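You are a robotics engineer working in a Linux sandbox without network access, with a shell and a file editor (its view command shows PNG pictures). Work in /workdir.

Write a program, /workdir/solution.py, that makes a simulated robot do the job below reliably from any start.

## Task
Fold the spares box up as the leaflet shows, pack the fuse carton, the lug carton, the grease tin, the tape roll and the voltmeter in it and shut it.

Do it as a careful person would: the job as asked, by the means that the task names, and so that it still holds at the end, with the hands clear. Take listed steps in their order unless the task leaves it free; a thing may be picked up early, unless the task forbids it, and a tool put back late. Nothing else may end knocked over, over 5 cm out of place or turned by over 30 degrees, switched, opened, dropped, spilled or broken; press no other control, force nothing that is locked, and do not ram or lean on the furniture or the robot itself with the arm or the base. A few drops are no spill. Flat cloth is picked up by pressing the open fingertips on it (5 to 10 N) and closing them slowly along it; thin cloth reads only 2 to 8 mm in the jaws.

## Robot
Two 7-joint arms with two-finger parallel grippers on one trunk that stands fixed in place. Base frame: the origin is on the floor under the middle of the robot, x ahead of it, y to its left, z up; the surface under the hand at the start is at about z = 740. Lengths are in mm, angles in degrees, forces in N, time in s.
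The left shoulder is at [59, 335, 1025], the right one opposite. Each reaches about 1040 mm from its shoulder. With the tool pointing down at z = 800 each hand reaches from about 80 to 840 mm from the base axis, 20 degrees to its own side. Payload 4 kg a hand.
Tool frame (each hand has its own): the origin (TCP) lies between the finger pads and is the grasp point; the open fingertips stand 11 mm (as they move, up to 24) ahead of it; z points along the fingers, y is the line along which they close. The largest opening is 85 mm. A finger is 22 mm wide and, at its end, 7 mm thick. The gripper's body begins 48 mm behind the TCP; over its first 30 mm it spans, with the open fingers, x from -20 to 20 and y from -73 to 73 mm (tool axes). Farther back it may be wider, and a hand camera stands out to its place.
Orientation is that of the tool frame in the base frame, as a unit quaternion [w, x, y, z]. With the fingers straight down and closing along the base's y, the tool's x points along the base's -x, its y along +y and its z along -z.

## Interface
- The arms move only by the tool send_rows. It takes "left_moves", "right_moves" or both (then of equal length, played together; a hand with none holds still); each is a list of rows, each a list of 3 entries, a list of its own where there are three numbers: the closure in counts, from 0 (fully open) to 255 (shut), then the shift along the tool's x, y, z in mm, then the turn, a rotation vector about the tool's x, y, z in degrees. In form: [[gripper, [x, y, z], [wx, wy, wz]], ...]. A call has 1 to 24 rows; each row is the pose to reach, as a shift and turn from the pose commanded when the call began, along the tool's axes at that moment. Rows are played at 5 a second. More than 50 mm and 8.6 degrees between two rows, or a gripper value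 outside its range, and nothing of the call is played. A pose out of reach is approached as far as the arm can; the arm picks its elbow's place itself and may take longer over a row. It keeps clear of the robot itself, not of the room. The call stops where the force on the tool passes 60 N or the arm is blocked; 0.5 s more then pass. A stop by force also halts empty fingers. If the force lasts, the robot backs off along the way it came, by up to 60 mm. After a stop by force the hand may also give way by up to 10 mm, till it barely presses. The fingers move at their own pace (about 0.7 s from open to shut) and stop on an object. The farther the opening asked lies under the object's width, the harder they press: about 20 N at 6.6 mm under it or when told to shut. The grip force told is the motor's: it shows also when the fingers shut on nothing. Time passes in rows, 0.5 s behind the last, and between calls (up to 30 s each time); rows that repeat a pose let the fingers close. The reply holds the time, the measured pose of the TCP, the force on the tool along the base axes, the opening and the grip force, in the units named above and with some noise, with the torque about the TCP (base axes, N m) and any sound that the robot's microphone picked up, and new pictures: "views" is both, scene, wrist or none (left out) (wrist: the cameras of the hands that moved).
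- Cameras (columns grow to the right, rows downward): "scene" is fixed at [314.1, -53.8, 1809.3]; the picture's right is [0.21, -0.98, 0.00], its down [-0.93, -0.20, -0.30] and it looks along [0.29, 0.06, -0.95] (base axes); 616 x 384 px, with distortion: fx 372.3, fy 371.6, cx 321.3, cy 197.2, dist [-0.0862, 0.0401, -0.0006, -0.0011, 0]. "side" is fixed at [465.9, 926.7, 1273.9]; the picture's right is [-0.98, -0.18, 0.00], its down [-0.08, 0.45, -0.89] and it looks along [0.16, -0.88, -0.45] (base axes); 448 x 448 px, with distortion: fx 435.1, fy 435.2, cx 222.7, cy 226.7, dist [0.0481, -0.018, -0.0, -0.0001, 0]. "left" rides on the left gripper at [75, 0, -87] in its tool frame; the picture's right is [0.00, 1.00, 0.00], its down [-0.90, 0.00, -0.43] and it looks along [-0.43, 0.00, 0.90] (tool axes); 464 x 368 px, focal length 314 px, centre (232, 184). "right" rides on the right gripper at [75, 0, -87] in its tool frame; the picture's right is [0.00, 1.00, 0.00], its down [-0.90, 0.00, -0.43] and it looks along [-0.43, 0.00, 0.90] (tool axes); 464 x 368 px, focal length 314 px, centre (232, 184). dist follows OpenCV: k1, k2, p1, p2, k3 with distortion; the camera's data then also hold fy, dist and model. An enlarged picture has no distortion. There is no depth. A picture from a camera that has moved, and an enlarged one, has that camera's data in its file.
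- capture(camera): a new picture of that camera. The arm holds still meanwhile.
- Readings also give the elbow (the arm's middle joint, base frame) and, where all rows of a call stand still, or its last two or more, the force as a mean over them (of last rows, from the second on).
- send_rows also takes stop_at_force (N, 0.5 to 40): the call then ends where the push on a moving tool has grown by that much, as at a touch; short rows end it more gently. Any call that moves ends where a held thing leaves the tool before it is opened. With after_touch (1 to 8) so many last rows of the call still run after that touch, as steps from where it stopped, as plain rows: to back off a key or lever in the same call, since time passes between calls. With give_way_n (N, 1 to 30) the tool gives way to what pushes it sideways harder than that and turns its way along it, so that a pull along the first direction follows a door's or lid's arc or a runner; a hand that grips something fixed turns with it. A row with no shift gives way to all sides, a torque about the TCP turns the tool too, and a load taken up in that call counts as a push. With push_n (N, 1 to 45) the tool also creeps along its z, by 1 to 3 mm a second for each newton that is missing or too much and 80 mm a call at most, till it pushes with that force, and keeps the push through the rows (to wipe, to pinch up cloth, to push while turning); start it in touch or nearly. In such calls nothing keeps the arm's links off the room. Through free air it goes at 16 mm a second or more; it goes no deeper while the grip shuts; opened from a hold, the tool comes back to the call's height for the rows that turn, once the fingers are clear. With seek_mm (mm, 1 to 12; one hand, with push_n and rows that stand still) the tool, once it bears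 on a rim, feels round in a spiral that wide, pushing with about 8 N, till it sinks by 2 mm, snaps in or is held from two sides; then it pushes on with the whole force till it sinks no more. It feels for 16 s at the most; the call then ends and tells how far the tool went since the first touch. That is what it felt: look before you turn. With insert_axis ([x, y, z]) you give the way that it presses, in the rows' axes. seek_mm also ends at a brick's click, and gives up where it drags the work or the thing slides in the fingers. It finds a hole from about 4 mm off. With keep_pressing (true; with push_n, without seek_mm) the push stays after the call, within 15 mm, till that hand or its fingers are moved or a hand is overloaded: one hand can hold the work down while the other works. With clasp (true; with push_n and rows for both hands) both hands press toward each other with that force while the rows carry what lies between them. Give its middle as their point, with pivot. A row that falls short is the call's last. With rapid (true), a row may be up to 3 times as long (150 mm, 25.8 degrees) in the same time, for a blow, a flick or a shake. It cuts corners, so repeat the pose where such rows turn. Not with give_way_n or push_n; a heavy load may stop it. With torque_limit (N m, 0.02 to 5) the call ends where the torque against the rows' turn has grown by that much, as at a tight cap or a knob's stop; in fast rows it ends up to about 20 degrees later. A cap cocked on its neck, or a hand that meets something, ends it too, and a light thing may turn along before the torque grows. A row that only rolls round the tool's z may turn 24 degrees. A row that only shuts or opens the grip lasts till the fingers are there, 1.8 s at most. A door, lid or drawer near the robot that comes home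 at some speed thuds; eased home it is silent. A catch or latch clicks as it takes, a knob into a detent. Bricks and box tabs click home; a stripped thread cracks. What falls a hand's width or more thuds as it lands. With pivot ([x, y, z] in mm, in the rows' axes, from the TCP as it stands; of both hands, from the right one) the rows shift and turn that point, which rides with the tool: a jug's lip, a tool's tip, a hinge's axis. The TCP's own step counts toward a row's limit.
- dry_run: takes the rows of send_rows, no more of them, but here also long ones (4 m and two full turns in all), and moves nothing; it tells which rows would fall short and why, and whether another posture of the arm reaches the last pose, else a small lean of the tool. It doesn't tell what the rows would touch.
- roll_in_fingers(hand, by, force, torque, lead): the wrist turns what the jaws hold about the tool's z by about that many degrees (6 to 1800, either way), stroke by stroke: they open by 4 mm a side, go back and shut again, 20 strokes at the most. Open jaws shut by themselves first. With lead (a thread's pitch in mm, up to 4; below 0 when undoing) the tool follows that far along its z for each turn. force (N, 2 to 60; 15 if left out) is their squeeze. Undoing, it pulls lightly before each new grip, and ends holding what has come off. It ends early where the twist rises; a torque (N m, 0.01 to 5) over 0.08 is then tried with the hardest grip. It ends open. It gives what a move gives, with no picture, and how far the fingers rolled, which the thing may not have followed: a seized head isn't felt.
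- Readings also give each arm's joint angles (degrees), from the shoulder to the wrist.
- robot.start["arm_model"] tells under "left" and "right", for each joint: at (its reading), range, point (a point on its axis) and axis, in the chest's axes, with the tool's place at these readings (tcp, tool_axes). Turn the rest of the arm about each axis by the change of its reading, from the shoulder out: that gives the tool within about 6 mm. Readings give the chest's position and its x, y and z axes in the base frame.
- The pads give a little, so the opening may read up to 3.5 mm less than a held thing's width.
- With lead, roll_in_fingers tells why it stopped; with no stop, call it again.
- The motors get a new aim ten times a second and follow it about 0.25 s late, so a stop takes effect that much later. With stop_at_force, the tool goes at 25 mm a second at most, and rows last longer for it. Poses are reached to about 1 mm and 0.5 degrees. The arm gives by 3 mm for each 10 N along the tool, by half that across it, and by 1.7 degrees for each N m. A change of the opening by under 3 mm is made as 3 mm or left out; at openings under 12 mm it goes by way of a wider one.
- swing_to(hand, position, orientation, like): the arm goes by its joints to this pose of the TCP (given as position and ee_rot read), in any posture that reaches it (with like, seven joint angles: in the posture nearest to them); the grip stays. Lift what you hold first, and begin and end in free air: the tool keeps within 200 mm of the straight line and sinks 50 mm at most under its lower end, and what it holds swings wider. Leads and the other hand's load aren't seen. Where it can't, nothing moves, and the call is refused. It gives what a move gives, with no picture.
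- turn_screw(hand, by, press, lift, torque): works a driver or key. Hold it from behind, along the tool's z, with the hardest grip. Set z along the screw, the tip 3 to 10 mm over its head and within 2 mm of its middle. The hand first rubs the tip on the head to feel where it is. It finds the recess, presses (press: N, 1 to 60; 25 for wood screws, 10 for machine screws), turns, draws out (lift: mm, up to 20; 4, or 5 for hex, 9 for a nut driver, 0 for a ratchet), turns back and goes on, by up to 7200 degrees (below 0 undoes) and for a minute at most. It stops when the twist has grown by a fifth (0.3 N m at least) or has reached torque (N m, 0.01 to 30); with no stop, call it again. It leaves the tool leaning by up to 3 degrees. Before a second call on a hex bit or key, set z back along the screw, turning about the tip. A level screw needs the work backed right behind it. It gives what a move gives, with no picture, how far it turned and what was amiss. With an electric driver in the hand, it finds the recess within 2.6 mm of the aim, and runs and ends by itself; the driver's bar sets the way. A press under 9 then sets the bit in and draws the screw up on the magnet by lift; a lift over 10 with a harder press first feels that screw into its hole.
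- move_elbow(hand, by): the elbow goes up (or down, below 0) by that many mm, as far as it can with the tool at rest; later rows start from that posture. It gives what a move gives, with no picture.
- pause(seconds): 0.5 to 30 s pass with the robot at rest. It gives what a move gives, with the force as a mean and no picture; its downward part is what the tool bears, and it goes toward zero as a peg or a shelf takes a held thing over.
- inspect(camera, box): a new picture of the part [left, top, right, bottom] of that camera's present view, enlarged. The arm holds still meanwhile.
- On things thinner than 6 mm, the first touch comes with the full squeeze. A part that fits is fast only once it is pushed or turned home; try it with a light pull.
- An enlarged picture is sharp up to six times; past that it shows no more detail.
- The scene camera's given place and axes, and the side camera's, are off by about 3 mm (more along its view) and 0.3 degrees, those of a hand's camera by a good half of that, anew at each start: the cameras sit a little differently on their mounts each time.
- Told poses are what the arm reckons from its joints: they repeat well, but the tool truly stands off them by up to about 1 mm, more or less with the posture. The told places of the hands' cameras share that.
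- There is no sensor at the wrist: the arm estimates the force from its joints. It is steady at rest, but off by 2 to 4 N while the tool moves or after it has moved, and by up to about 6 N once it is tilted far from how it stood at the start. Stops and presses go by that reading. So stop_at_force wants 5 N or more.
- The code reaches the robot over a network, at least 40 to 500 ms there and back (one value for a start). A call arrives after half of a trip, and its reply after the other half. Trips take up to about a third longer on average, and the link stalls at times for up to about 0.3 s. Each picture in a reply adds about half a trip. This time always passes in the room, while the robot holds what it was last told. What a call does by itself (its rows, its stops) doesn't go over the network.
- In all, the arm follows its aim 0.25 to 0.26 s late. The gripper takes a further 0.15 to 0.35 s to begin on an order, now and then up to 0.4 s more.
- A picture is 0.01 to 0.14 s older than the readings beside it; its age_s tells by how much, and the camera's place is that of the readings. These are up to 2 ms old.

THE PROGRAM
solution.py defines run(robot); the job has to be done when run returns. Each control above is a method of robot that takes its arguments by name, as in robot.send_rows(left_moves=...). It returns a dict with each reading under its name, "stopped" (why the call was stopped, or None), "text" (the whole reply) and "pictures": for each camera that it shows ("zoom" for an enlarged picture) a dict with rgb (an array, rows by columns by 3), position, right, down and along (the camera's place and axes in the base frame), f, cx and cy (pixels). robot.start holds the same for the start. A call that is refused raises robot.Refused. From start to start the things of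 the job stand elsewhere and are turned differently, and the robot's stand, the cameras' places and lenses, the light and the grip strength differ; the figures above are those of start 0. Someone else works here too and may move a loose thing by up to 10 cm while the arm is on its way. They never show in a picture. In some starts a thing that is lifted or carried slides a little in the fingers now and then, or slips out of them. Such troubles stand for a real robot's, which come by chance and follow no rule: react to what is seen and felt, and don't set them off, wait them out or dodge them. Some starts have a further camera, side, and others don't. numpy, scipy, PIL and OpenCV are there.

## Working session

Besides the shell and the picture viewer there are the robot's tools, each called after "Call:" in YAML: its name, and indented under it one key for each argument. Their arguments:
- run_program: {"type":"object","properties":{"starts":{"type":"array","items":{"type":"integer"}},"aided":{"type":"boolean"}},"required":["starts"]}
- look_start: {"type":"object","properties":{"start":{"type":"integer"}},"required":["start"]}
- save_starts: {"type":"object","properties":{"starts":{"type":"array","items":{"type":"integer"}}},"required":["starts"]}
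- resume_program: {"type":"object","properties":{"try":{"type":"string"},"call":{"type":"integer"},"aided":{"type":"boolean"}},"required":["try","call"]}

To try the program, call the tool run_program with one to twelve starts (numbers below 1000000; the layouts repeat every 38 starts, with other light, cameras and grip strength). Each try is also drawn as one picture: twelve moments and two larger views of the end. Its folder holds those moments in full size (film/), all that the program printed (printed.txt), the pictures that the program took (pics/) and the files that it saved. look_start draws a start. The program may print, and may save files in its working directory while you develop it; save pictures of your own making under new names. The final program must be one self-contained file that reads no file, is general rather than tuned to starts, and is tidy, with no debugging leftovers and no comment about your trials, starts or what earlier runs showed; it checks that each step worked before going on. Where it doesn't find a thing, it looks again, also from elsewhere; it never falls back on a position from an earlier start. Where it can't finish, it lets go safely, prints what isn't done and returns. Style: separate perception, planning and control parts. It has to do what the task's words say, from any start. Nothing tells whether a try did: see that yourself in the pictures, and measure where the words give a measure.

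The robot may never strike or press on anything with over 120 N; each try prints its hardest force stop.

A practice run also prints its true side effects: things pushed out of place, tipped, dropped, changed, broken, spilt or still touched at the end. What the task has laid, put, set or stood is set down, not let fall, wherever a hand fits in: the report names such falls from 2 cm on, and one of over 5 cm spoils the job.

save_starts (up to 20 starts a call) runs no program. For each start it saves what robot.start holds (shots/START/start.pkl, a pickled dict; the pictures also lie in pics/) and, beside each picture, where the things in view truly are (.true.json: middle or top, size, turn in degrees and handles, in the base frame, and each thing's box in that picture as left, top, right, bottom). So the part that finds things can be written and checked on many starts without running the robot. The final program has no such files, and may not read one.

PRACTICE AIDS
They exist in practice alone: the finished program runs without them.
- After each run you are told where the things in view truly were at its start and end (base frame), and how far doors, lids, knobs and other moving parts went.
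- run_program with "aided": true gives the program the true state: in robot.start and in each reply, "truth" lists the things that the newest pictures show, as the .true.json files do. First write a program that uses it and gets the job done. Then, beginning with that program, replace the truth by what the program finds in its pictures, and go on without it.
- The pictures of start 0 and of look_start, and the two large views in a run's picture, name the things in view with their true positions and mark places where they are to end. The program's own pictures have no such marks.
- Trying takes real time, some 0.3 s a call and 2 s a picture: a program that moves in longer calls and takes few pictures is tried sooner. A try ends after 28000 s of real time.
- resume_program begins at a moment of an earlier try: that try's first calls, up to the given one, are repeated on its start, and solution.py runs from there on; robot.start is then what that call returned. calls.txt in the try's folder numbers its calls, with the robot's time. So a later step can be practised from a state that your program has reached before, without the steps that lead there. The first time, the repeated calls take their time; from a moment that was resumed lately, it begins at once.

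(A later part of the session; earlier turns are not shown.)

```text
truly, parts that move: spares box left front ear turns from 90 (shut) to 0 (open) degrees: -0 at the start, -30.6 to 153.4 on the way, 89.6 at the end; spares box left side turns from 90 (shut) to 0 (open) degrees: 0 at the start, -0.1 to 147.4 on the way, 89.7 at the end; spares box right front ear turns from 90 (shut) to 0 (open) degrees: -0 at the start, -27.9 to 153.1 on the way, 89.6 at the end; spares box right side turns from 90 (shut) to 0 (open) degrees: 0 at the start, -0.2 to 146.8 on the way, 89.6 at the end; spares box left back ear turns from 90 (shut) to 0 (open) degrees: 0 at the start, -30.5 to 151.4 on the way, 89.5 at the end; spares box right back ear turns from 90 (shut) to 0 (open) degrees: 0 at the start, -27.9 to 150.8 on the way, 89.5 at the end; spares box front wall turns from 90 (shut) to 0 (open) degrees: -0 at the start, -0 to 90.8 on the way, 89.4 at the end; spares box wall top turns from 90 (shut) to 0 (open) degrees: -0 at the start, -0 to 90 on the way, 86.3 at the end
#115 261s send_ L(-101,33,9) F(1,-1,1) op3 j-30,18,77,-39 E431,247,1204 R(-63,-60,8) F(-1,-2,1) op32 j-46,46,30,19 E396,-320,1278 lfe=90 ls=90 lbe=87 iw=65 fw=88 wt=87 rfe=89 B502,-52,742/-89/0 stopped in row 6 (right hand): the held thing left the tool; the commanded pose is now the measured one
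The box is folded, packed and shut.

start 92: the program ran to its end; ended at 450 s after 236 calls; force stops 0; side effects: none; picture: runs/062_start92/film.png
truly, at the start (base frame, mm): spares box middle [364.0, 13.0, 741.0], turned -103.0 degrees; fuse carton middle [451.0, 245.0, 749.0], turned -13.0 degrees; spares box inside top [366.0, 13.0, 743.0], turned -103.0 degrees; lug carton middle [561.0, 227.0, 750.0], turned 56.0 degrees; grease tin middle [465.0, 346.0, 749.0], turned 60.0 degrees; tape roll middle [314.0, -276.0, 749.0], turned 36.0 degrees; voltmeter middle [352.0, -176.0, 750.0], turned 164.0 degrees; leaflet middle [744.0, 385.0, 873.0], turned -83.0 degrees; spares box right lid wing middle [526.0, -140.0, 741.0], turned to 0.0 degrees (shut 90.0, open 0.0); spares box right back ear middle [431.0, -129.0, 741.0], turned to 0.0 degrees (shut 90.0, open 0.0); spares box lid middle [548.0, -28.0, 741.0], turned to 0.0 degrees (shut 90.0, open 0.0); spares box lid flap middle [633.0, -47.0, 741.0], turned to 0.0 degrees (shut 90.0, open 0.0); spares box back wall middle [459.0, -8.0, 741.0], turned to -0.0 degrees (shut 90.0, open 0.0); spares box right side middle [337.0, -108.0, 741.0], turned to 0.0 degrees (shut 90.0, open 0.0); spares box left lid wing middle [576.0, 83.0, 741.0], turned to 0.0 degrees (shut 90.0, open 0.0); spares box left back ear middle [485.0, 113.0, 741.0], turned to 0.0 degrees (shut 90.0, open 0.0)
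truly, at the end (base frame, mm): spares box middle [493.0, -74.0, 741.0], turned -89.0 degrees; fuse carton middle [461.0, -120.0, 752.0], turned 91.0 degrees; spares box inside top [495.0, -74.0, 743.0], turned -89.0 degrees; lug carton middle [458.0, -32.0, 753.0], turned 91.0 degrees; grease tin middle [520.0, -14.0, 752.0], turned 96.0 degrees; tape roll middle [520.0, -67.0, 752.0], turned 61.0 degrees; voltmeter middle [520.0, -133.0, 753.0], turned -179.0 degrees; spares box left back ear middle [563.0, 3.0, 764.0], turned to 89.5 degrees (shut 90.0, open 0.0); spares box right back ear middle [565.0, -149.0, 764.0], turned to 89.5 degrees (shut 90.0, open 0.0); spares box left lid wing middle [495.0, 23.0, 767.0], turned to 89.8 degrees (shut 90.0, open 0.0); spares box right lid wing middle [499.0, -172.0, 767.0], turned to 87.6 degrees (shut 90.0, open 0.0); spares box left side middle [491.0, 28.0, 764.0], turned to 89.6 degrees (shut 90.0, open 0.0); spares box right side middle [495.0, -176.0, 764.0], turned to 89.4 degrees (shut 90.0, open 0.0); spares box lid middle [499.0, -74.0, 784.0], turned to 93.5 degrees (shut 90.0, open 0.0); spares box back wall middle [568.0, -73.0, 764.0], turned to 88.7 degrees (shut 90.0, open 0.0); spares box left front ear middle [421.0, -2.0, 764.0], turned to 89.6 degrees (shut 90.0, open 0.0)
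truly, parts that move: spares box right lid wing turns from 90 (shut) to 0 (open) degrees: 0 at the start, 0 to 151.3 on the way, 87.6 at the end; spares box right back ear turns from 90 (shut) to 0 (open) degrees: 0 at the start, -29.4 to 154.1 on the way, 89.5 at the end; spares box lid turns from 90 (shut) to 0 (open) degrees: 0 at the start, -0.4 to 93.5 on the way, 93.5 at the end; spares box lid flap turns from 90 (shut) to 0 (open) degrees: 0 at the start, 0 to 111.7 on the way, 86.4 at the end; spares box back wall turns from 90 (shut) to 0 (open) degrees: -0 at the start, -0.2 to 90.5 on the way, 88.7 at the end; spares box right side turns from 90 (shut) to 0 (open) degrees: 0 at the start, -0.2 to 147.1 on the way, 89.4 at the end; spares box left lid wing turns from 90 (shut) to 0 (open) degrees: 0 at the start, 0 to 156.9 on the way, 89.8 at the end; spares box left back ear turns from 90 (shut) to 0 (open) degrees: 0 at the start, -28.1 to 152.2 on the way, 89.5 at the end
The box is folded, packed and shut.

start 93: the program ran to its end; ended at 482 s after 245 calls; force stops 0; side effects: none; picture: runs/062_start93/film.png
truly, at the start (base frame, mm): spares box middle [409.0, -111.0, 741.0], turned -94.0 degrees; fuse carton middle [456.0, 222.0, 749.0], turned 94.0 degrees; spares box inside top [411.0, -112.0, 743.0], turned -94.0 degrees; lug carton middle [476.0, 109.0, 750.0], turned 108.0 degrees; grease tin middle [390.0, 98.0, 749.0], turned -34.0 degrees; tape roll middle [543.0, -425.0, 749.0], turned 18.0 degrees; voltmeter middle [529.0, -333.0, 750.0], turned 91.0 degrees; spares box left back ear middle [513.0, 6.0, 741.0], turned to 0.0 degrees (shut 90.0, open 0.0); spares box left lid wing middle [607.0, -10.0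, 741.0], turned to 0.0 degrees (shut 90.0, open 0.0); spares box left side middle [417.0, 12.0, 741.0], turned to 0.0 degrees (shut 90.0, open 0.0); spares box right back ear middle [497.0, -241.0, 741.0], turned to 0.0 degrees (shut 90.0, open 0.0); spares box right lid wing middle [593.0, -237.0, 741.0], turned to 0.0 degrees (shut 90.0, open 0.0); spares box right side middle [402.0, -235.0, 741.0], turned to 0.0 degrees (shut 90.0, open 0.0); spares box back wall middle [506.0, -118.0, 741.0], turned to -0.0 degrees (shut 90.0, open 0.0); spares box left front ear middle [318.0, 19.0, 741.0], turned to -0.0 degrees (shut 90.0, open 0.0); spares box lid middle [597.0, -123.0, 741.0], turned to -0.0 degrees (shut 90.0, open 0.0)
truly, at the end (base frame, mm): spares box middle [496.0, -83.0, 741.0], turned -89.0 degrees; fuse carton middle [464.0, -128.0, 752.0], turned 91.0 degrees; spares box inside top [497.0, -83.0, 743.0], turned -89.0 degrees; lug carton middle [465.0, -39.0, 753.0], turned 90.0 degrees; grease tin middle [523.0, -22.0, 752.0], turned 6.0 degrees; tape roll middle [525.0, -78.0, 752.0], turned 50.0 degrees; voltmeter middle [521.0, -142.0, 753.0], turned 0.0 degrees; spares box right back ear middle [567.0, -159.0, 764.0], turned to 89.5 degrees (shut 90.0, open 0.0); spares box left back ear middle [566.0, -6.0, 764.0], turned to 89.5 degrees (shut 90.0, open 0.0); spares box left lid wing middle [498.0, 14.0, 767.0], turned to 87.6 degrees (shut 90.0, open 0.0); spares box right lid wing middle [500.0, -181.0, 767.0], turned to 87.6 degrees (shut 90.0, open 0.0); spares box left side middle [495.0, 18.0, 764.0], turned to 89.8 degrees (shut 90.0, open 0.0); spares box right side middle [497.0, -185.0, 764.0], turned to 89.4 degrees (shut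 90.0, open 0.0); spares box lid middle [501.0, -83.0, 784.0], turned to 93.2 degrees (shut 90.0, open 0.0); spares box back wall middle [570.0, -82.0, 764.0], turned to 89.2 degrees (shut 90.0, open 0.0); spares box left front ear middle [424.0, -11.0, 764.0], turned to 89.6 degrees (shut 90.0, open 0.0)
truly, parts that move: spares box left back ear turns from 90 (shut) to 0 (open) degrees: 0 at the start, -27.9 to 154.1 on the way, 89.5 at the end; spares box left lid wing turns from 90 (shut) to 0 (open) degrees: 0 at the start, 0 to 151.7 on the way, 87.6 at the end; spares box left side turns from 90 (shut) to 0 (open) degrees: 0 at the start, -0.1 to 146.7 on the way, 89.8 at the end; spares box right back ear turns from 90 (shut) to 0 (open) degrees: 0 at the start, -29.8 to 152.6 on the way, 89.5 at the end; spares box right lid wing turns from 90 (shut) to 0 (open) degrees: 0 at the start, 0 to 147.9 on the way, 87.6 at the end; spares box right side turns from 90 (shut) to 0 (open) degrees: 0 at the start, -0.2 to 147.2 on the way, 89.4 at the end; spares box back wall turns from 90 (shut) to 0 (open) degrees: -0 at the start, -0.2 to 90.5 on the way, 89.2 at the end; spares box left front ear turns from 90 (shut) to 0 (open) degrees: -0 at the start, -27.9 to 152.9 on the way, 89.6 at the end
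The box is folded, packed and shut.

start 94: the program ran to its end; ended at 76 s after 61 calls; force stops 0; side effects: none; picture: runs/062_start94/film.png
truly, at the start (base frame, mm): spares box middle [493.0, 27.0, 741.0], turned -95.0 degrees; fuse carton middle [380.0, 296.0, 749.0], turned 79.0 degrees; spares box inside top [495.0, 27.0, 743.0], turned -95.0 degrees; lug carton middle [442.0, 378.0, 750.0], turned -21.0 degrees; grease tin middle [564.0, 279.0, 749.0], turned 160.0 degrees; tape roll middle [556.0, -262.0, 749.0], turned -109.0 degrees; voltmeter middle [359.0, -177.0, 750.0], turned -166.0 degrees; spares box left front ear middle [406.0, 160.0, 741.0], turned to -0.0 degrees (shut 90.0, open 0.0); spares box left side middle [505.0, 150.0, 741.0], turned to 0.0 degrees (shut 90.0, open 0.0); spares box right side middle [482.0, -97.0, 741.0], turned to 0.0 degrees (shut 90.0, open 0.0); spares box right front ear middle [383.0, -87.0, 741.0], turned to -0.0 degrees (shut 90.0, open 0.0); spares box right back ear middle [578.0, -106.0, 741.0], turned to 0.0 degrees (shut 90.0, open 0.0); spares box left back ear middle [601.0, 141.0, 741.0], turned to 0.0 degrees (shut 90.0, open 0.0); spares box front wall middle [397.0, 36.0, 741.0], turned to -0.0 degrees (shut 90.0, open 0.0); spares box wall top middle [371.0, 38.0, 741.0], turned to -0.0 degrees (shut 90.0, open 0.0); spares box inner wall middle [346.0, 41.0, 741.0], turned to 0.0 degrees (shut 90.0, open 0.0)
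truly, at the end (base frame, mm): spares box middle [494.0, -40.0, 742.0], turned -90.0 degrees; fuse carton middle [380.0, 296.0, 749.0], turned 79.0 degrees; spares box inside top [495.0, -40.0, 743.0], turned -90.0 degrees; lug carton middle [442.0, 378.0, 750.0], turned -21.0 degrees; grease tin middle [564.0, 279.0, 749.0], turned 160.0 degrees; tape roll middle [556.0, -262.0, 749.0], turned -109.0 degrees; voltmeter middle [364.0, -250.0, 750.0], turned -165.0 degrees; spares box right back ear middle [589.0, -164.0, 742.0], turned to 0.0 degrees (shut 90.0, open 0.0); spares box left back ear middle [590.0, 84.0, 742.0], turned to 0.0 degrees (shut 90.0, open 0.0); spares box right side middle [493.0, -164.0, 742.0], turned to -0.1 degrees (shut 90.0, open 0.0); spares box left side middle [494.0, 84.0, 742.0], turned to -0.1 degrees (shut 90.0, open 0.0); spares box right lid wing middle [685.0, -155.0, 742.0], turned to 0.0 degrees (shut 90.0, open 0.0); spares box left lid wing middle [685.0, 74.0, 742.0], turned to 0.0 degrees (shut 90.0, open 0.0); spares box back wall middle [590.0, -40.0, 742.0], turned to -0.1 degrees (shut 90.0, open 0.0); spares box lid middle [682.0, -40.0, 742.0], turned to 0.1 degrees (shut 90.0, open 0.0); spares box right front ear middle [394.0, -164.0, 742.0], turned to 0.1 degrees (shut 90.0, open 0.0)
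truly, parts that move: spares box left front ear turns from 90 (shut) to 0 (open) degrees: -0 at the start, -0 to 0.1 on the way, 0.1 at the end; spares box left side turns from 90 (shut) to 0 (open) degrees: 0 at the start, -0.1 to 0 on the way, -0.1 at the end; spares box right side turns from 90 (shut) to 0 (open) degrees: 0 at the start, -0.1 to 0 on the way, -0.1 at the end; spares box right front ear turns from 90 (shut) to 0 (open) degrees: -0 at the start, -0 to 0.1 on the way, 0.1 at the end; spares box right back ear turns from 90 (shut) to 0 (open) degrees: 0 at the start, 0 to 0 on the way, 0 at the end; spares box left back ear turns from 90 (shut) to 0 (open) degrees: 0 at the start, 0 to 0 on the way, 0 at the end; spares box front wall turns from 90 (shut) to 0 (open) degrees: -0 at the start, -0 to -0 on the way, -0 at the end; spares box wall top turns from 90 (shut) to 0 (open) degrees: -0 at the start, -0 to -0 on the way, -0 at the end
Stopped: the box is not seen well enough. Not done: fold the sides, fold the ears, lock the front wall, fold the flap and the wings, pack the spares, shut the lid

start 95: the program ran to its end; ended at 571 s after 287 calls; force stops 0; side effects: none; picture: runs/062_start95/film.png
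truly, at the start (base frame, mm): spares box middle [503.0, -53.0, 741.0], turned -95.0 degrees; fuse carton middle [453.0, 232.0, 749.0], turned -97.0 degrees; spares box inside top [505.0, -54.0, 743.0], turned -95.0 degrees; lug carton middle [562.0, 153.0, 750.0], turned 80.0 degrees; grease tin middle [371.0, 159.0, 749.0], turned 176.0 degrees; tape roll middle [391.0, -335.0, 749.0], turned 151.0 degrees; voltmeter middle [544.0, -279.0, 750.0], turned -28.0 degrees; spares box right back ear middle [588.0, -185.0, 741.0], turned to 0.0 degrees (shut 90.0, open 0.0); spares box right side middle [493.0, -177.0, 741.0], turned to 0.0 degrees (shut 90.0, open 0.0); spares box right lid wing middle [684.0, -183.0, 741.0], turned to 0.0 degrees (shut 90.0, open 0.0); spares box left side middle [514.0, 70.0, 741.0], turned to 0.0 degrees (shut 90.0, open 0.0); spares box left front ear middle [415.0, 79.0, 741.0], turned to -0.0 degrees (shut 90.0, open 0.0); spares box left back ear middle [609.0, 62.0, 741.0], turned to 0.0 degrees (shut 90.0, open 0.0); spares box right front ear middle [394.0, -169.0, 741.0], turned to -0.0 degrees (shut 90.0, open 0.0); leaflet middle [759.0, 312.0, 873.0], turned -107.0 degrees; spares box back wall middle [600.0, -62.0, 741.0], turned to -0.0 degrees (shut 90.0, open 0.0)
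truly, at the end (base frame, mm): spares box middle [492.0, -117.0, 741.0], turned -88.0 degrees; fuse carton middle [462.0, -164.0, 752.0], turned -89.0 degrees; spares box inside top [493.0, -117.0, 743.0], turned -88.0 degrees; lug carton middle [459.0, -74.0, 753.0], turned 92.0 degrees; grease tin middle [519.0, -56.0, 752.0], turned -148.0 degrees; tape roll middle [521.0, -110.0, 752.0], turned -162.0 degrees; voltmeter middle [518.0, -176.0, 753.0], turned 2.0 degrees; spares box left back ear middle [560.0, -39.0, 764.0], turned to 89.5 degrees (shut 90.0, open 0.0); spares box right back ear middle [565.0, -191.0, 764.0], turned to 89.4 degrees (shut 90.0, open 0.0); spares box left lid wing middle [493.0, -20.0, 767.0], turned to 92.0 degrees (shut 90.0, open 0.0); spares box right lid wing middle [498.0, -214.0, 767.0], turned to 87.6 degrees (shut 90.0, open 0.0); spares box left side middle [489.0, -15.0, 764.0], turned to 89.8 degrees (shut 90.0, open 0.0); spares box right side middle [494.0, -218.0, 764.0], turned to 89.5 degrees (shut 90.0, open 0.0); spares box lid middle [498.0, -117.0, 784.0], turned to 93.8 degrees (shut 90.0, open 0.0); spares box back wall middle [566.0, -115.0, 764.0], turned to 88.5 degrees (shut 90.0, open 0.0); spares box left front ear middle [419.0, -46.0, 764.0], turned to 89.6 degrees (shut 90.0, open 0.0)
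truly, parts that move: spares box right back ear turns from 90 (shut) to 0 (open) degrees: 0 at the start, -30.1 to 151 on the way, 89.4 at the end; spares box right side turns from 90 (shut) to 0 (open) degrees: 0 at the start, 0 to 147.3 on the way, 89.5 at the end; spares box right lid wing turns from 90 (shut) to 0 (open) degrees: 0 at the start, 0 to 149.4 on the way, 87.6 at the end; spares box left side turns from 90 (shut) to 0 (open) degrees: 0 at the start, -0.1 to 148.1 on the way, 89.8 at the end; spares box left front ear turns from 90 (shut) to 0 (open) degrees: -0 at the start, -33.8 to 152.5 on the way, 89.6 at the end; spares box left back ear turns from 90 (shut) to 0 (open) degrees: 0 at the start, -33.7 to 149.4 on the way, 89.5 at the end; spares box right front ear turns from 90 (shut) to 0 (open) degrees: -0 at the start, -30.2 to 152.1 on the way, 89.6 at the end; spares box back wall turns from 90 (shut) to 0 (open) degrees: -0 at the start, -0.1 to 90.5 on the way, 88.5 at the end
#36 58s send_ L(-353,-14,240) F(1,0,-0) j-2,-24,75,112 E235,382,1404 R(222,60,96) F(1,2,0) op27 j32,-24,54,-12 E297,-220,1355  B503,-53,741/-95/0 stopped in row 3 (right hand): the held thing left the tool; the commanded pose is now the measured one
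#243 493s send_ L(-416,40,241) F(1,1,-1) j-74,21,73,72 E236,572,1321 R(99,38,87) F(1,1,1) op27 j25,-19,52,7 E290,-208,1356 rs=89 rbe=86 rfe=90 bw=16 rlw=86 wt=86 iw=93 fw=89 B495,-117,741/-88/0 stopped in row 5 (right hand): the held thing left the tool; the commanded pose is now the measured one
The box is folded, packed and shut.

start 96: the program ran to its end; ended at 435 s after 235 calls; force stops 0; side effects: none; picture: runs/062_start96/film.png
truly, at the start (base frame, mm): spares box middle [478.0, 8.0, 741.0], turned -114.0 degrees; fuse carton middle [326.0, 331.0, 749.0], turned -58.0 degrees; spares box inside top [479.0, 7.0, 743.0], turned -114.0 degrees; lug carton middle [277.0, 196.0, 750.0], turned 102.0 degrees; grease tin middle [426.0, 238.0, 749.0], turned -77.0 degrees; tape roll middle [492.0, -215.0, 749.0], turned -85.0 degrees; voltmeter middle [583.0, -339.0, 750.0], turned -6.0 degrees; spares box right back ear middle [515.0, -145.0, 741.0], turned to 0.0 degrees (shut 90.0, open 0.0); spares box right lid wing middle [606.0, -174.0, 741.0], turned to 0.0 degrees (shut 90.0, open 0.0); spares box right side middle [427.0, -106.0, 741.0], turned to 0.0 degrees (shut 90.0, open 0.0); spares box back wall middle [566.0, -32.0, 741.0], turned to -0.0 degrees (shut 90.0, open 0.0); spares box lid middle [650.0, -69.0, 741.0], turned to 0.0 degrees (shut 90.0, open 0.0); spares box right front ear middle [337.0, -65.0, 741.0], turned to -0.0 degrees (shut 90.0, open 0.0); spares box lid flap middle [729.0, -105.0, 741.0], turned to 0.0 degrees (shut 90.0, open 0.0); spares box left front ear middle [438.0, 161.0, 741.0], turned to -0.0 degrees (shut 90.0, open 0.0); spares box front wall middle [389.0, 47.0, 741.0], turned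 to -0.0 degrees (shut 90.0, open 0.0)
truly, at the end (base frame, mm): spares box middle [491.0, -54.0, 741.0], turned -89.0 degrees; fuse carton middle [457.0, -100.0, 752.0], turned -89.0 degrees; spares box inside top [492.0, -54.0, 743.0], turned -89.0 degrees; lug carton middle [460.0, -12.0, 753.0], turned 90.0 degrees; grease tin middle [519.0, 5.0, 752.0], turned -42.0 degrees; tape roll middle [520.0, -49.0, 752.0], turned -54.0 degrees; voltmeter middle [516.0, -113.0, 753.0], turned 1.0 degrees; spares box right back ear middle [563.0, -129.0, 764.0], turned to 89.5 degrees (shut 90.0, open 0.0); spares box left back ear middle [561.0, 23.0, 764.0], turned to 89.5 degrees (shut 90.0, open 0.0); spares box right lid wing middle [496.0, -151.0, 767.0], turned to 88.6 degrees (shut 90.0, open 0.0); spares box left lid wing middle [493.0, 43.0, 767.0], turned to 91.0 degrees (shut 90.0, open 0.0); spares box right side middle [492.0, -156.0, 764.0], turned to 89.5 degrees (shut 90.0, open 0.0); spares box left side middle [489.0, 48.0, 764.0], turned to 89.6 degrees (shut 90.0, open 0.0); spares box lid middle [497.0, -54.0, 784.0], turned to 93.7 degrees (shut 90.0, open 0.0); spares box back wall middle [565.0, -53.0, 764.0], turned to 88.7 degrees (shut 90.0, open 0.0); spares box right front ear middle [421.0, -128.0, 764.0], turned to 89.6 degrees (shut 90.0, open 0.0)
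truly, parts that move: spares box right back ear turns from 90 (shut) to 0 (open) degrees: 0 at the start, -32.1 to 152 on the way, 89.5 at the end; spares box right lid wing turns from 90 (shut) to 0 (open) degrees: 0 at the start, 0 to 155 on the way, 88.6 at the end; spares box right side turns from 90 (shut) to 0 (open) degrees: 0 at the start, -0.1 to 147.8 on the way, 89.5 at the end; spares box back wall turns from 90 (shut) to 0 (open) degrees: -0 at the start, -0.2 to 90.5 on the way, 88.7 at the end; spares box lid turns from 90 (shut) to 0 (open) degrees: 0 at the start, -0.6 to 93.7 on the way, 93.7 at the end; spares box right front ear turns from 90 (shut) to 0 (open) degrees: -0 at the start, -32.1 to 149.5 on the way, 89.6 at the end; spares box lid flap turns from 90 (shut) to 0 (open) degrees: 0 at the start, 0 to 115.6 on the way, 86.2 at the end; spares box left front ear turns from 90 (shut) to 0 (open) degrees: -0 at the start, -29.8 to 150.8 on the way, 89.6 at the end
#95 202s send_ L(-102,31,10) F(0,2,3) op3 j-31,19,77,-39 E432,249,1205 R(-64,-60,7) F(-0,4,-3) op31 j-47,48,30,16 E398,-320,1275 lfe=90 ls=90 lbe=87 iw=57 fw=89 wt=96 rfe=90 B500,-52,742/-90/0 stopped in row 8 (right hand): the held thing left the tool; the commanded pose is now the measured one
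The box is folded, packed and shut.

start 97: the program ran to its end; ended at 486 s after 270 calls; force stops 0; side effects: none; picture: runs/062_start97/film.png
truly, at the start (base frame, mm): spares box middle [369.0, 82.0, 741.0], turned -97.0 degrees; fuse carton middle [324.0, 299.0, 749.0], turned -160.0 degrees; spares box inside top [371.0, 82.0, 743.0], turned -97.0 degrees; lug carton middle [385.0, 388.0, 750.0], turned 137.0 degrees; grease tin middle [549.0, 277.0, 749.0], turned 45.0 degrees; tape roll middle [543.0, -207.0, 749.0], turned 175.0 degrees; voltmeter middle [526.0, -131.0, 750.0], turned -97.0 degrees; spares box right back ear middle [448.0, -53.0, 741.0], turned to 0.0 degrees (shut 90.0, open 0.0); spares box right lid wing middle [544.0, -55.0, 741.0], turned to 0.0 degrees (shut 90.0, open 0.0); leaflet middle [730.0, 468.0, 873.0], turned -100.0 degrees; spares box right side middle [353.0, -41.0, 741.0], turned to 0.0 degrees (shut 90.0, open 0.0); spares box left back ear middle [480.0, 193.0, 741.0], turned to 0.0 degrees (shut 90.0, open 0.0); spares box left side middle [385.0, 206.0, 741.0], turned to 0.0 degrees (shut 90.0, open 0.0); spares box back wall middle [465.0, 70.0, 741.0], turned to -0.0 degrees (shut 90.0, open 0.0); spares box lid middle [556.0, 58.0, 741.0], turned to 0.0 degrees (shut 90.0, open 0.0); spares box left lid wing middle [573.0, 171.0, 741.0], turned to 0.0 degrees (shut 90.0, open 0.0)
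truly, at the end (base frame, mm): spares box middle [486.0, -53.0, 741.0], turned -91.0 degrees; fuse carton middle [453.0, -97.0, 752.0], turned -91.0 degrees; spares box inside top [488.0, -53.0, 743.0], turned -91.0 degrees; lug carton middle [454.0, -9.0, 753.0], turned 89.0 degrees; grease tin middle [516.0, 7.0, 752.0], turned 110.0 degrees; tape roll middle [516.0, -49.0, 752.0], turned -150.0 degrees; voltmeter middle [513.0, -116.0, 753.0], turned 179.0 degrees; spares box left back ear middle [558.0, 22.0, 764.0], turned to 89.4 degrees (shut 90.0, open 0.0); spares box right back ear middle [556.0, -130.0, 764.0], turned to 89.4 degrees (shut 90.0, open 0.0); spares box left lid wing middle [492.0, 44.0, 766.0], turned to 88.2 degrees (shut 90.0, open 0.0); spares box right lid wing middle [490.0, -151.0, 766.0], turned to 87.6 degrees (shut 90.0, open 0.0); spares box left side middle [487.0, 48.0, 764.0], turned to 89.7 degrees (shut 90.0, open 0.0); spares box right side middle [485.0, -155.0, 764.0], turned to 89.6 degrees (shut 90.0, open 0.0); spares box lid middle [493.0, -53.0, 783.0], turned to 94.9 degrees (shut 90.0, open 0.0); spares box back wall middle [561.0, -54.0, 764.0], turned to 87.9 degrees (shut 90.0, open 0.0); spares box left front ear middle [416.0, 21.0, 764.0], turned to 89.6 degrees (shut 90.0, open 0.0)
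truly, parts that move: spares box right back ear turns from 90 (shut) to 0 (open) degrees: 0 at the start, -28.4 to 153.7 on the way, 89.4 at the end; spares box right lid wing turns from 90 (shut) to 0 (open) degrees: 0 at the start, 0 to 148.6 on the way, 87.6 at the end; spares box right side turns from 90 (shut) to 0 (open) degrees: 0 at the start, -0.1 to 146.9 on the way, 89.6 at the end; spares box left back ear turns from 90 (shut) to 0 (open) degrees: 0 at the start, -32.7 to 152.7 on the way, 89.4 at the end; spares box left side turns from 90 (shut) to 0 (open) degrees: 0 at the start, -0.2 to 147.9 on the way, 89.7 at the end; spares box back wall turns from 90 (shut) to 0 (open) degrees: -0 at the start, -0.2 to 90.5 on the way, 87.9 at the end; spares box lid turns from 90 (shut) to 0 (open) degrees: 0 at the start, -0.6 to 94.9 on the way, 94.9 at the end; spares box left lid wing turns from 90 (shut) to 0 (open) degrees: 0 at the start, 0 to 154.2 on the way, 88.2 at the end
#36 48s send_ L(-234,123,240) F(-1,-0,1) j-0,-25,75,112 E237,379,1403 R(192,183,95) F(-1,0,-0) op25 j3,-3,53,63 E295,-227,1359  B369,82,741/-97/0 stopped in row 3 (right hand): the held thing left the tool; the commanded pose is now the measured one
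#130 247s send_ L(-100,32,10) F(-2,-0,3) op3 j-31,20,76,-39 E430,247,1208 R(-62,-64,10) F(-1,-1,-0) op24 j-48,52,30,10 E395,-317,1280 lfe=90 ls=92 lbe=87 iw=85 fw=88 wt=77 rfe=89 B490,-50,744/-91/1 stopped in row 12 (right hand): the held thing left the tool; the commanded pose is now the measured one
The box is folded, packed and shut.
```

```bash
cd /workdir; ls; ls runs | tail -20; ls runs/062_start94 | head -50; cat runs/062_start94/log.txt | tail -60
```

```text
d2
d3
d3_before_fallen
d3_before_tidy
dev
pics
runs
shots
solution.py
start0
tmp
054_start85
055_start78
056_start78
057_start76
058_start76
059_start76
060_start76
061_start79
062_start82
062_start86
062_start87
062_start88
062_start89
062_start91
062_start92
062_start93
062_start94
062_start95
062_start96
062_start97
calls.txt
film
film.png
log.txt
look01.pkl
look02.pkl
look03.pkl
look04.pkl
look05.pkl
look06.pkl
look07.pkl
look08.pkl
look09.pkl
look10.pkl
look11.pkl
look12.pkl
look13.pkl
look14.pkl
look15.pkl
pics
printed.txt
solution.py
look1 #0 0s/3 survey B(497,30,264) f(384,298,80) l(446,379,154) g(564,280,43) t(558,-260,129) v(362,-176,194) SNone  [1.8]
#1 5s send_ L(-225,8,341) F(-1,-4,1) j103,13,84,69 E232,512,1363 R(274,51,340) F(-3,-4,0) j43,-39,95,112 E226,-279,1408  B493,27,741/-95/0 
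#2 12s swing L(-225,8,340) F(-1,-4,1) j-1,-24,87,99 E209,357,1417 R(274,51,340) F(-3,-3,-0) j43,-39,95,112 E226,-279,1408  B493,27,741/-95/0 
#3 14s swing L(-225,7,340) F(-2,-4,1) j-1,-24,87,99 E209,357,1418 R(274,51,340) F(-2,-3,-1) j-1,-24,88,99 E211,-357,1417  B493,27,741/-95/0 
#4 16s send_ L(-225,8,340) F(-2,-4,1) j-1,-24,87,99 E209,357,1418 R(274,51,340) F(-3,-2,-0) j-1,-24,87,100 E209,-356,1418  B493,27,741/-95/0 
look2 #7 16s/25 survey B- f(384,298,78)e(4,2,-1) l(447,374,180)e(5,-4,21) g(563,277,90)e(-1,-2,-0) t(559,-264,0)e(3,-2,-0) v(361,-177,194)e(2,0,0) SNone  [1.0]
#8 19s send_ L(-390,-57,340) F(-1,-4,2) j3,-23,97,121 E197,407,1415 R(448,16,340) F(-3,-3,-1) j4,-23,97,121 E198,-407,1415  B493,27,741/-95/0 
look3 #11 19s/32 survey B(494,25,265)e(1,-2,-0) f(380,295,78)e(-0,-1,-1) l(447,380,157)e(5,2,-2) g(564,278,135)e(0,-1,-0) t(560,-262,45)e(4,-0,-0) v(362,-177,195)e(3,0,1) S[760. 224.  88.]  [1.4]
> plan_route Spot(x=493.7, y=25.0, yaw=264.5) Spot(x=760.0, y=224.0, yaw=88.0)
  = [Spot(x=493.7, y=25.0, yaw=264.5), Spot(x=495, y=-40, yaw=-90.0)]
> parking voltmeter Spot(x=760.0, y=224.0, yaw=88.0)
  = Spot(x=362.2, y=-250.0, yaw=194.5)
> plan_grasp voltmeter Spot(x=760.0, y=224.0, yaw=88.0) Spot(x=493.7, y=25.0, yaw=264.5) Spot(x=362.2, y=-250.0, yaw=194.5)
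  = (1, 284.5, 284.5)
#12 25s send_ L(-274,3,239) F(-2,-4,0) j-1,-25,75,112 E236,381,1403 R(214,-113,92) F(-2,-1,0) op50 j23,-13,38,2 E176,-223,1415  B493,27,741/-95/0 
look4 #13 25s/40 look_at_spare right voltmeter 0 (358,-178,194)e(-1,-1,0) q76 op 50.5  [0.0]
#14 26s send_ L(-274,3,240) F(-1,-5,2) j-1,-25,75,112 E236,381,1404 R(217,-116,53) F(-3,-2,0) op50 j20,-17,30,5 E206,-207,1400  B493,27,741/-95/0 
#15 27s send_ L(-274,3,240) F(-1,-5,2) j-1,-25,75,112 E236,381,1404 R(216,-117,31) F(-2,-1,0) op50 j17,-19,26,7 E226,-199,1389  B493,27,741/-95/0 
look5 #16 27s/44 look_at_spare right voltmeter 0 (358,-178,194)e(-1,-1,0) q74 op 50.5  [0.0]
#17 28s send_ L(-274,3,240) F(-1,-5,2) j-1,-25,75,112 E236,381,1403 R(216,-116,28) F(-2,-1,0) op50 j17,-20,25,7 E229,-199,1387  B493,27,741/-95/0 
#18 30s send_ L(-274,3,240) F(-1,-5,2) j-1,-25,75,112 E236,381,1404 R(216,-117,3) F(-2,-1,0) op50 j13,-22,20,9 E253,-192,1372  B493,27,741/-95/0 
#19 32s send_ L(-274,3,240) F(-1,-5,2) j-1,-25,75,112 E236,381,1403 R(216,-117,3) F(-2,-1,1) op36 j14,-22,20,9 E253,-192,1372  B493,27,741/-95/0 
#20 33s send_ L(-274,3,239) F(-1,-4,2) j-1,-25,75,112 E236,381,1403 R(216,-117,96) F(-2,-2,-2) op36 j22,-12,38,1 E172,-228,1417  B493,27,741/-95/0 
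#21 34s send_ L(-274,3,240) F(-1,-5,1) j-1,-25,75,112 E236,381,1404 R(288,-106,74) F(-3,-2,0) op36 j23,-16,32,17 E197,-249,1415  B493,27,741/-95/0 
look6 #22 34s/55 look_at_spare right voltmeter 69 (361,-252,195)e(-3,-2,0) q64 op 36.0  [0.0]
#23 35s send_ L(-274,3,240) F(-3,-5,1) j-1,-25,75,112 E236,381,1404 R(287,-106,29) F(-1,-2,0) op36 j17,-22,23,22 E243,-240,1393  B493,27,741/-95/0 
#24 37s send_ L(-274,3,240) F(-3,-5,1) j-1,-25,75,112 E236,381,1404 R(288,-107,4) F(-1,-3,-0) op36 j13,-24,17,24 E271,-240,1378  B493,27,741/-95/0 
#25 38s send_ L(-274,3,240) F(-3,-5,1) j-1,-25,75,112 E236,381,1403 R(287,-106,4) F(-0,-1,2) op43 j13,-24,18,24 E271,-240,1378  B493,27,741/-95/0 
#26 39s send_ L(-274,3,239) F(-1,-5,2) j-1,-25,75,112 E236,381,1403 R(287,-107,95) F(-2,-2,-1) op43 j24,-13,36,14 E176,-258,1423  B493,27,741/-95/0 
look7 #27 39s/64 look_at_spare right voltmeter 0 (363,-252,195)e(-1,-2,0) q75 op 42.8  [0.0]
#28 43s send_ L(-225,7,340) F(-1,-3,1) j-2,-24,87,99 E209,359,1417 R(274,51,340) F(-4,-2,-0) j-37,-10,83,88 E208,-426,1407  B493,27,741/-95/0 
#29 45s swing L(-225,7,340) F(-1,-4,1) j-2,-24,87,99 E209,359,1417 R(273,51,340) F(-1,-3,-0) j-2,-24,87,99 E210,-359,1417  B493,27,741/-95/0 
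look8 #32 45s/75 survey B- f(382,297,86)e(2,1,7) l(448,379,161)e(6,1,2) g(563,278,90)e(-1,-1,-0) t(559,-263,90)e(3,-1,0) v(366,-250,195)e(2,-0,-0) S[760. 224.  88.]  [1.0]
#33 48s send_ L(-390,-57,340) F(-0,-5,1) j2,-22,97,120 E197,409,1415 R(448,16,340) F(-2,-1,-0) j2,-22,97,120 E196,-409,1415  B493,27,741/-95/0 
look9 #36 48s/82 survey B(494,25,265)e(1,-2,-0) f(380,295,78)e(-0,-1,-1) l(448,380,160)e(6,2,1) g(563,278,180)e(-1,-1,0) t(560,-263,45)e(4,-1,-0) v(367,-251,195)e(3,-1,-0) S[760. 224.  88.]  [1.0]
> slide_blank Spot(x=494.2, y=25.0, yaw=264.7) Spot(x=495.0, y=-39.9, yaw=270.0)
#37 53s send_ L(-165,57,8) F(0,-2,1) j4,-4,43,83 E355,237,1310 R(169,56,8) F(-2,-1,-1) j4,-5,41,67 E339,-214,1318  B493,27,741/-95/0 
#38 56s send_ L(-168,56,30) F(-0,-2,2) j7,-7,47,73 E332,201,1318 R(168,56,30) F(-2,-2,-2) j3,-3,44,78 E339,-257,1331  B494,-40,742/-90/0 
#39 59s send_ L(-290,26,340) F(-1,-4,0) j3,-25,88,100 E209,350,1418 R(210,26,340) F(-3,-1,-1) j-3,-24,87,99 E210,-361,1417  B494,-40,742/-90/0 
look10 #42 59s/105 survey B- f(384,298,78)e(4,2,-1) l(451,365,8)e(9,-13,29) g(563,277,27)e(-1,-2,0) t(559,-263,90)e(3,-1,0) v(366,-250,195)e(2,-0,0) S[760. 224.  88.]  [1.0]
#43 62s send_ L(-460,-24,340) F(-1,-2,-0) j7,-24,97,122 E200,402,1415 R(380,-24,340) F(-2,-1,1) j1,-22,97,120 E196,-411,1415  B494,-40,742/-90/0 
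look11 #46 62s/112 survey B(498,-41,270)e(4,-1,-0) f(380,295,78)e(-0,-1,-1) l(442,377,158)e(0,-1,-1) g(563,278,180)e(-1,-1,0) t(560,-263,0)e(4,-1,-0) v(367,-251,195)e(3,-1,0) S[760. 224.  88.]  [1.1]
#47 66s send_ L(-99,64,190) F(-1,-6,0) j-4,-42,58,106 E302,315,1369 R(101,63,190) F(-4,-1,0) j-9,-38,62,111 E298,-366,1370  B494,-40,742/-90/0 
  drift 0.2 0.6
look12 #49 66s/118 calibrate {-1: array([0., 0., 0.]), 1: array([-1.2, -0.9,  0. ])}  [0.0]
#50 68s send_ L(-99,64,190) F(-1,-6,0) j-4,-42,58,106 E302,315,1369 R(101,63,190) F(-4,-1,0) j-9,-38,62,111 E298,-366,1370  B494,-40,742/-90/0 
  drift 0.3 0.4
look13 #52 68s/123 look_at_box B(498,-41,270)e(4,-1,-0) False q24 ls=-99/-0 rs=-99/-0 clicks=0 [0.7]
#53 70s send_ L(-99,34,260) F(-3,-6,2) j-4,-40,64,99 E250,319,1400 R(101,34,260) F(-2,-0,-0) j-9,-37,68,106 E246,-362,1401  B494,-40,742/-90/0 
  drift 0.1 0.4
look14 #55 70s/128 look_at_box B(498,-41,270)e(4,-1,-0) False q25 ls=-99/-0 rs=-99/-0 clicks=0 [0.8]
#56 73s send_ L(-99,95,219) F(-0,-6,1) j-4,-40,64,100 E312,315,1362 R(102,94,219) F(-1,-2,0) j-7,-37,68,106 E308,-361,1363  B494,-40,742/-90/0 
  drift 1.1 0.7
look15 #58 73s/133 look_at_box B(498,-41,270)e(4,-1,-0) False q24 ls=-99/-0 rs=-99/-0 clicks=0 [0.8]
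> withdraw
#59 75s send_ L(-99,95,219) F(0,-6,1) j-4,-40,64,100 E311,315,1362 R(101,94,220) F(-2,-1,1) j-7,-37,68,106 E307,-361,1364  B494,-40,742/-90/0 
#60 75s send_ L(-121,94,248) F(-1,-5,-1) j-4,-38,68,99 E299,325,1371 R(123,94,248) F(-2,-2,1) j-7,-36,73,105 E297,-369,1371  B494,-40,742/-90/0 
#61 76s send_ L(-121,94,248) F(-2,-4,0) j-4,-38,68,99 E300,325,1371 R(123,94,247) F(-1,-3,1) j-7,-36,73,105 E297,-369,1370  B494,-40,742/-90/0 
```

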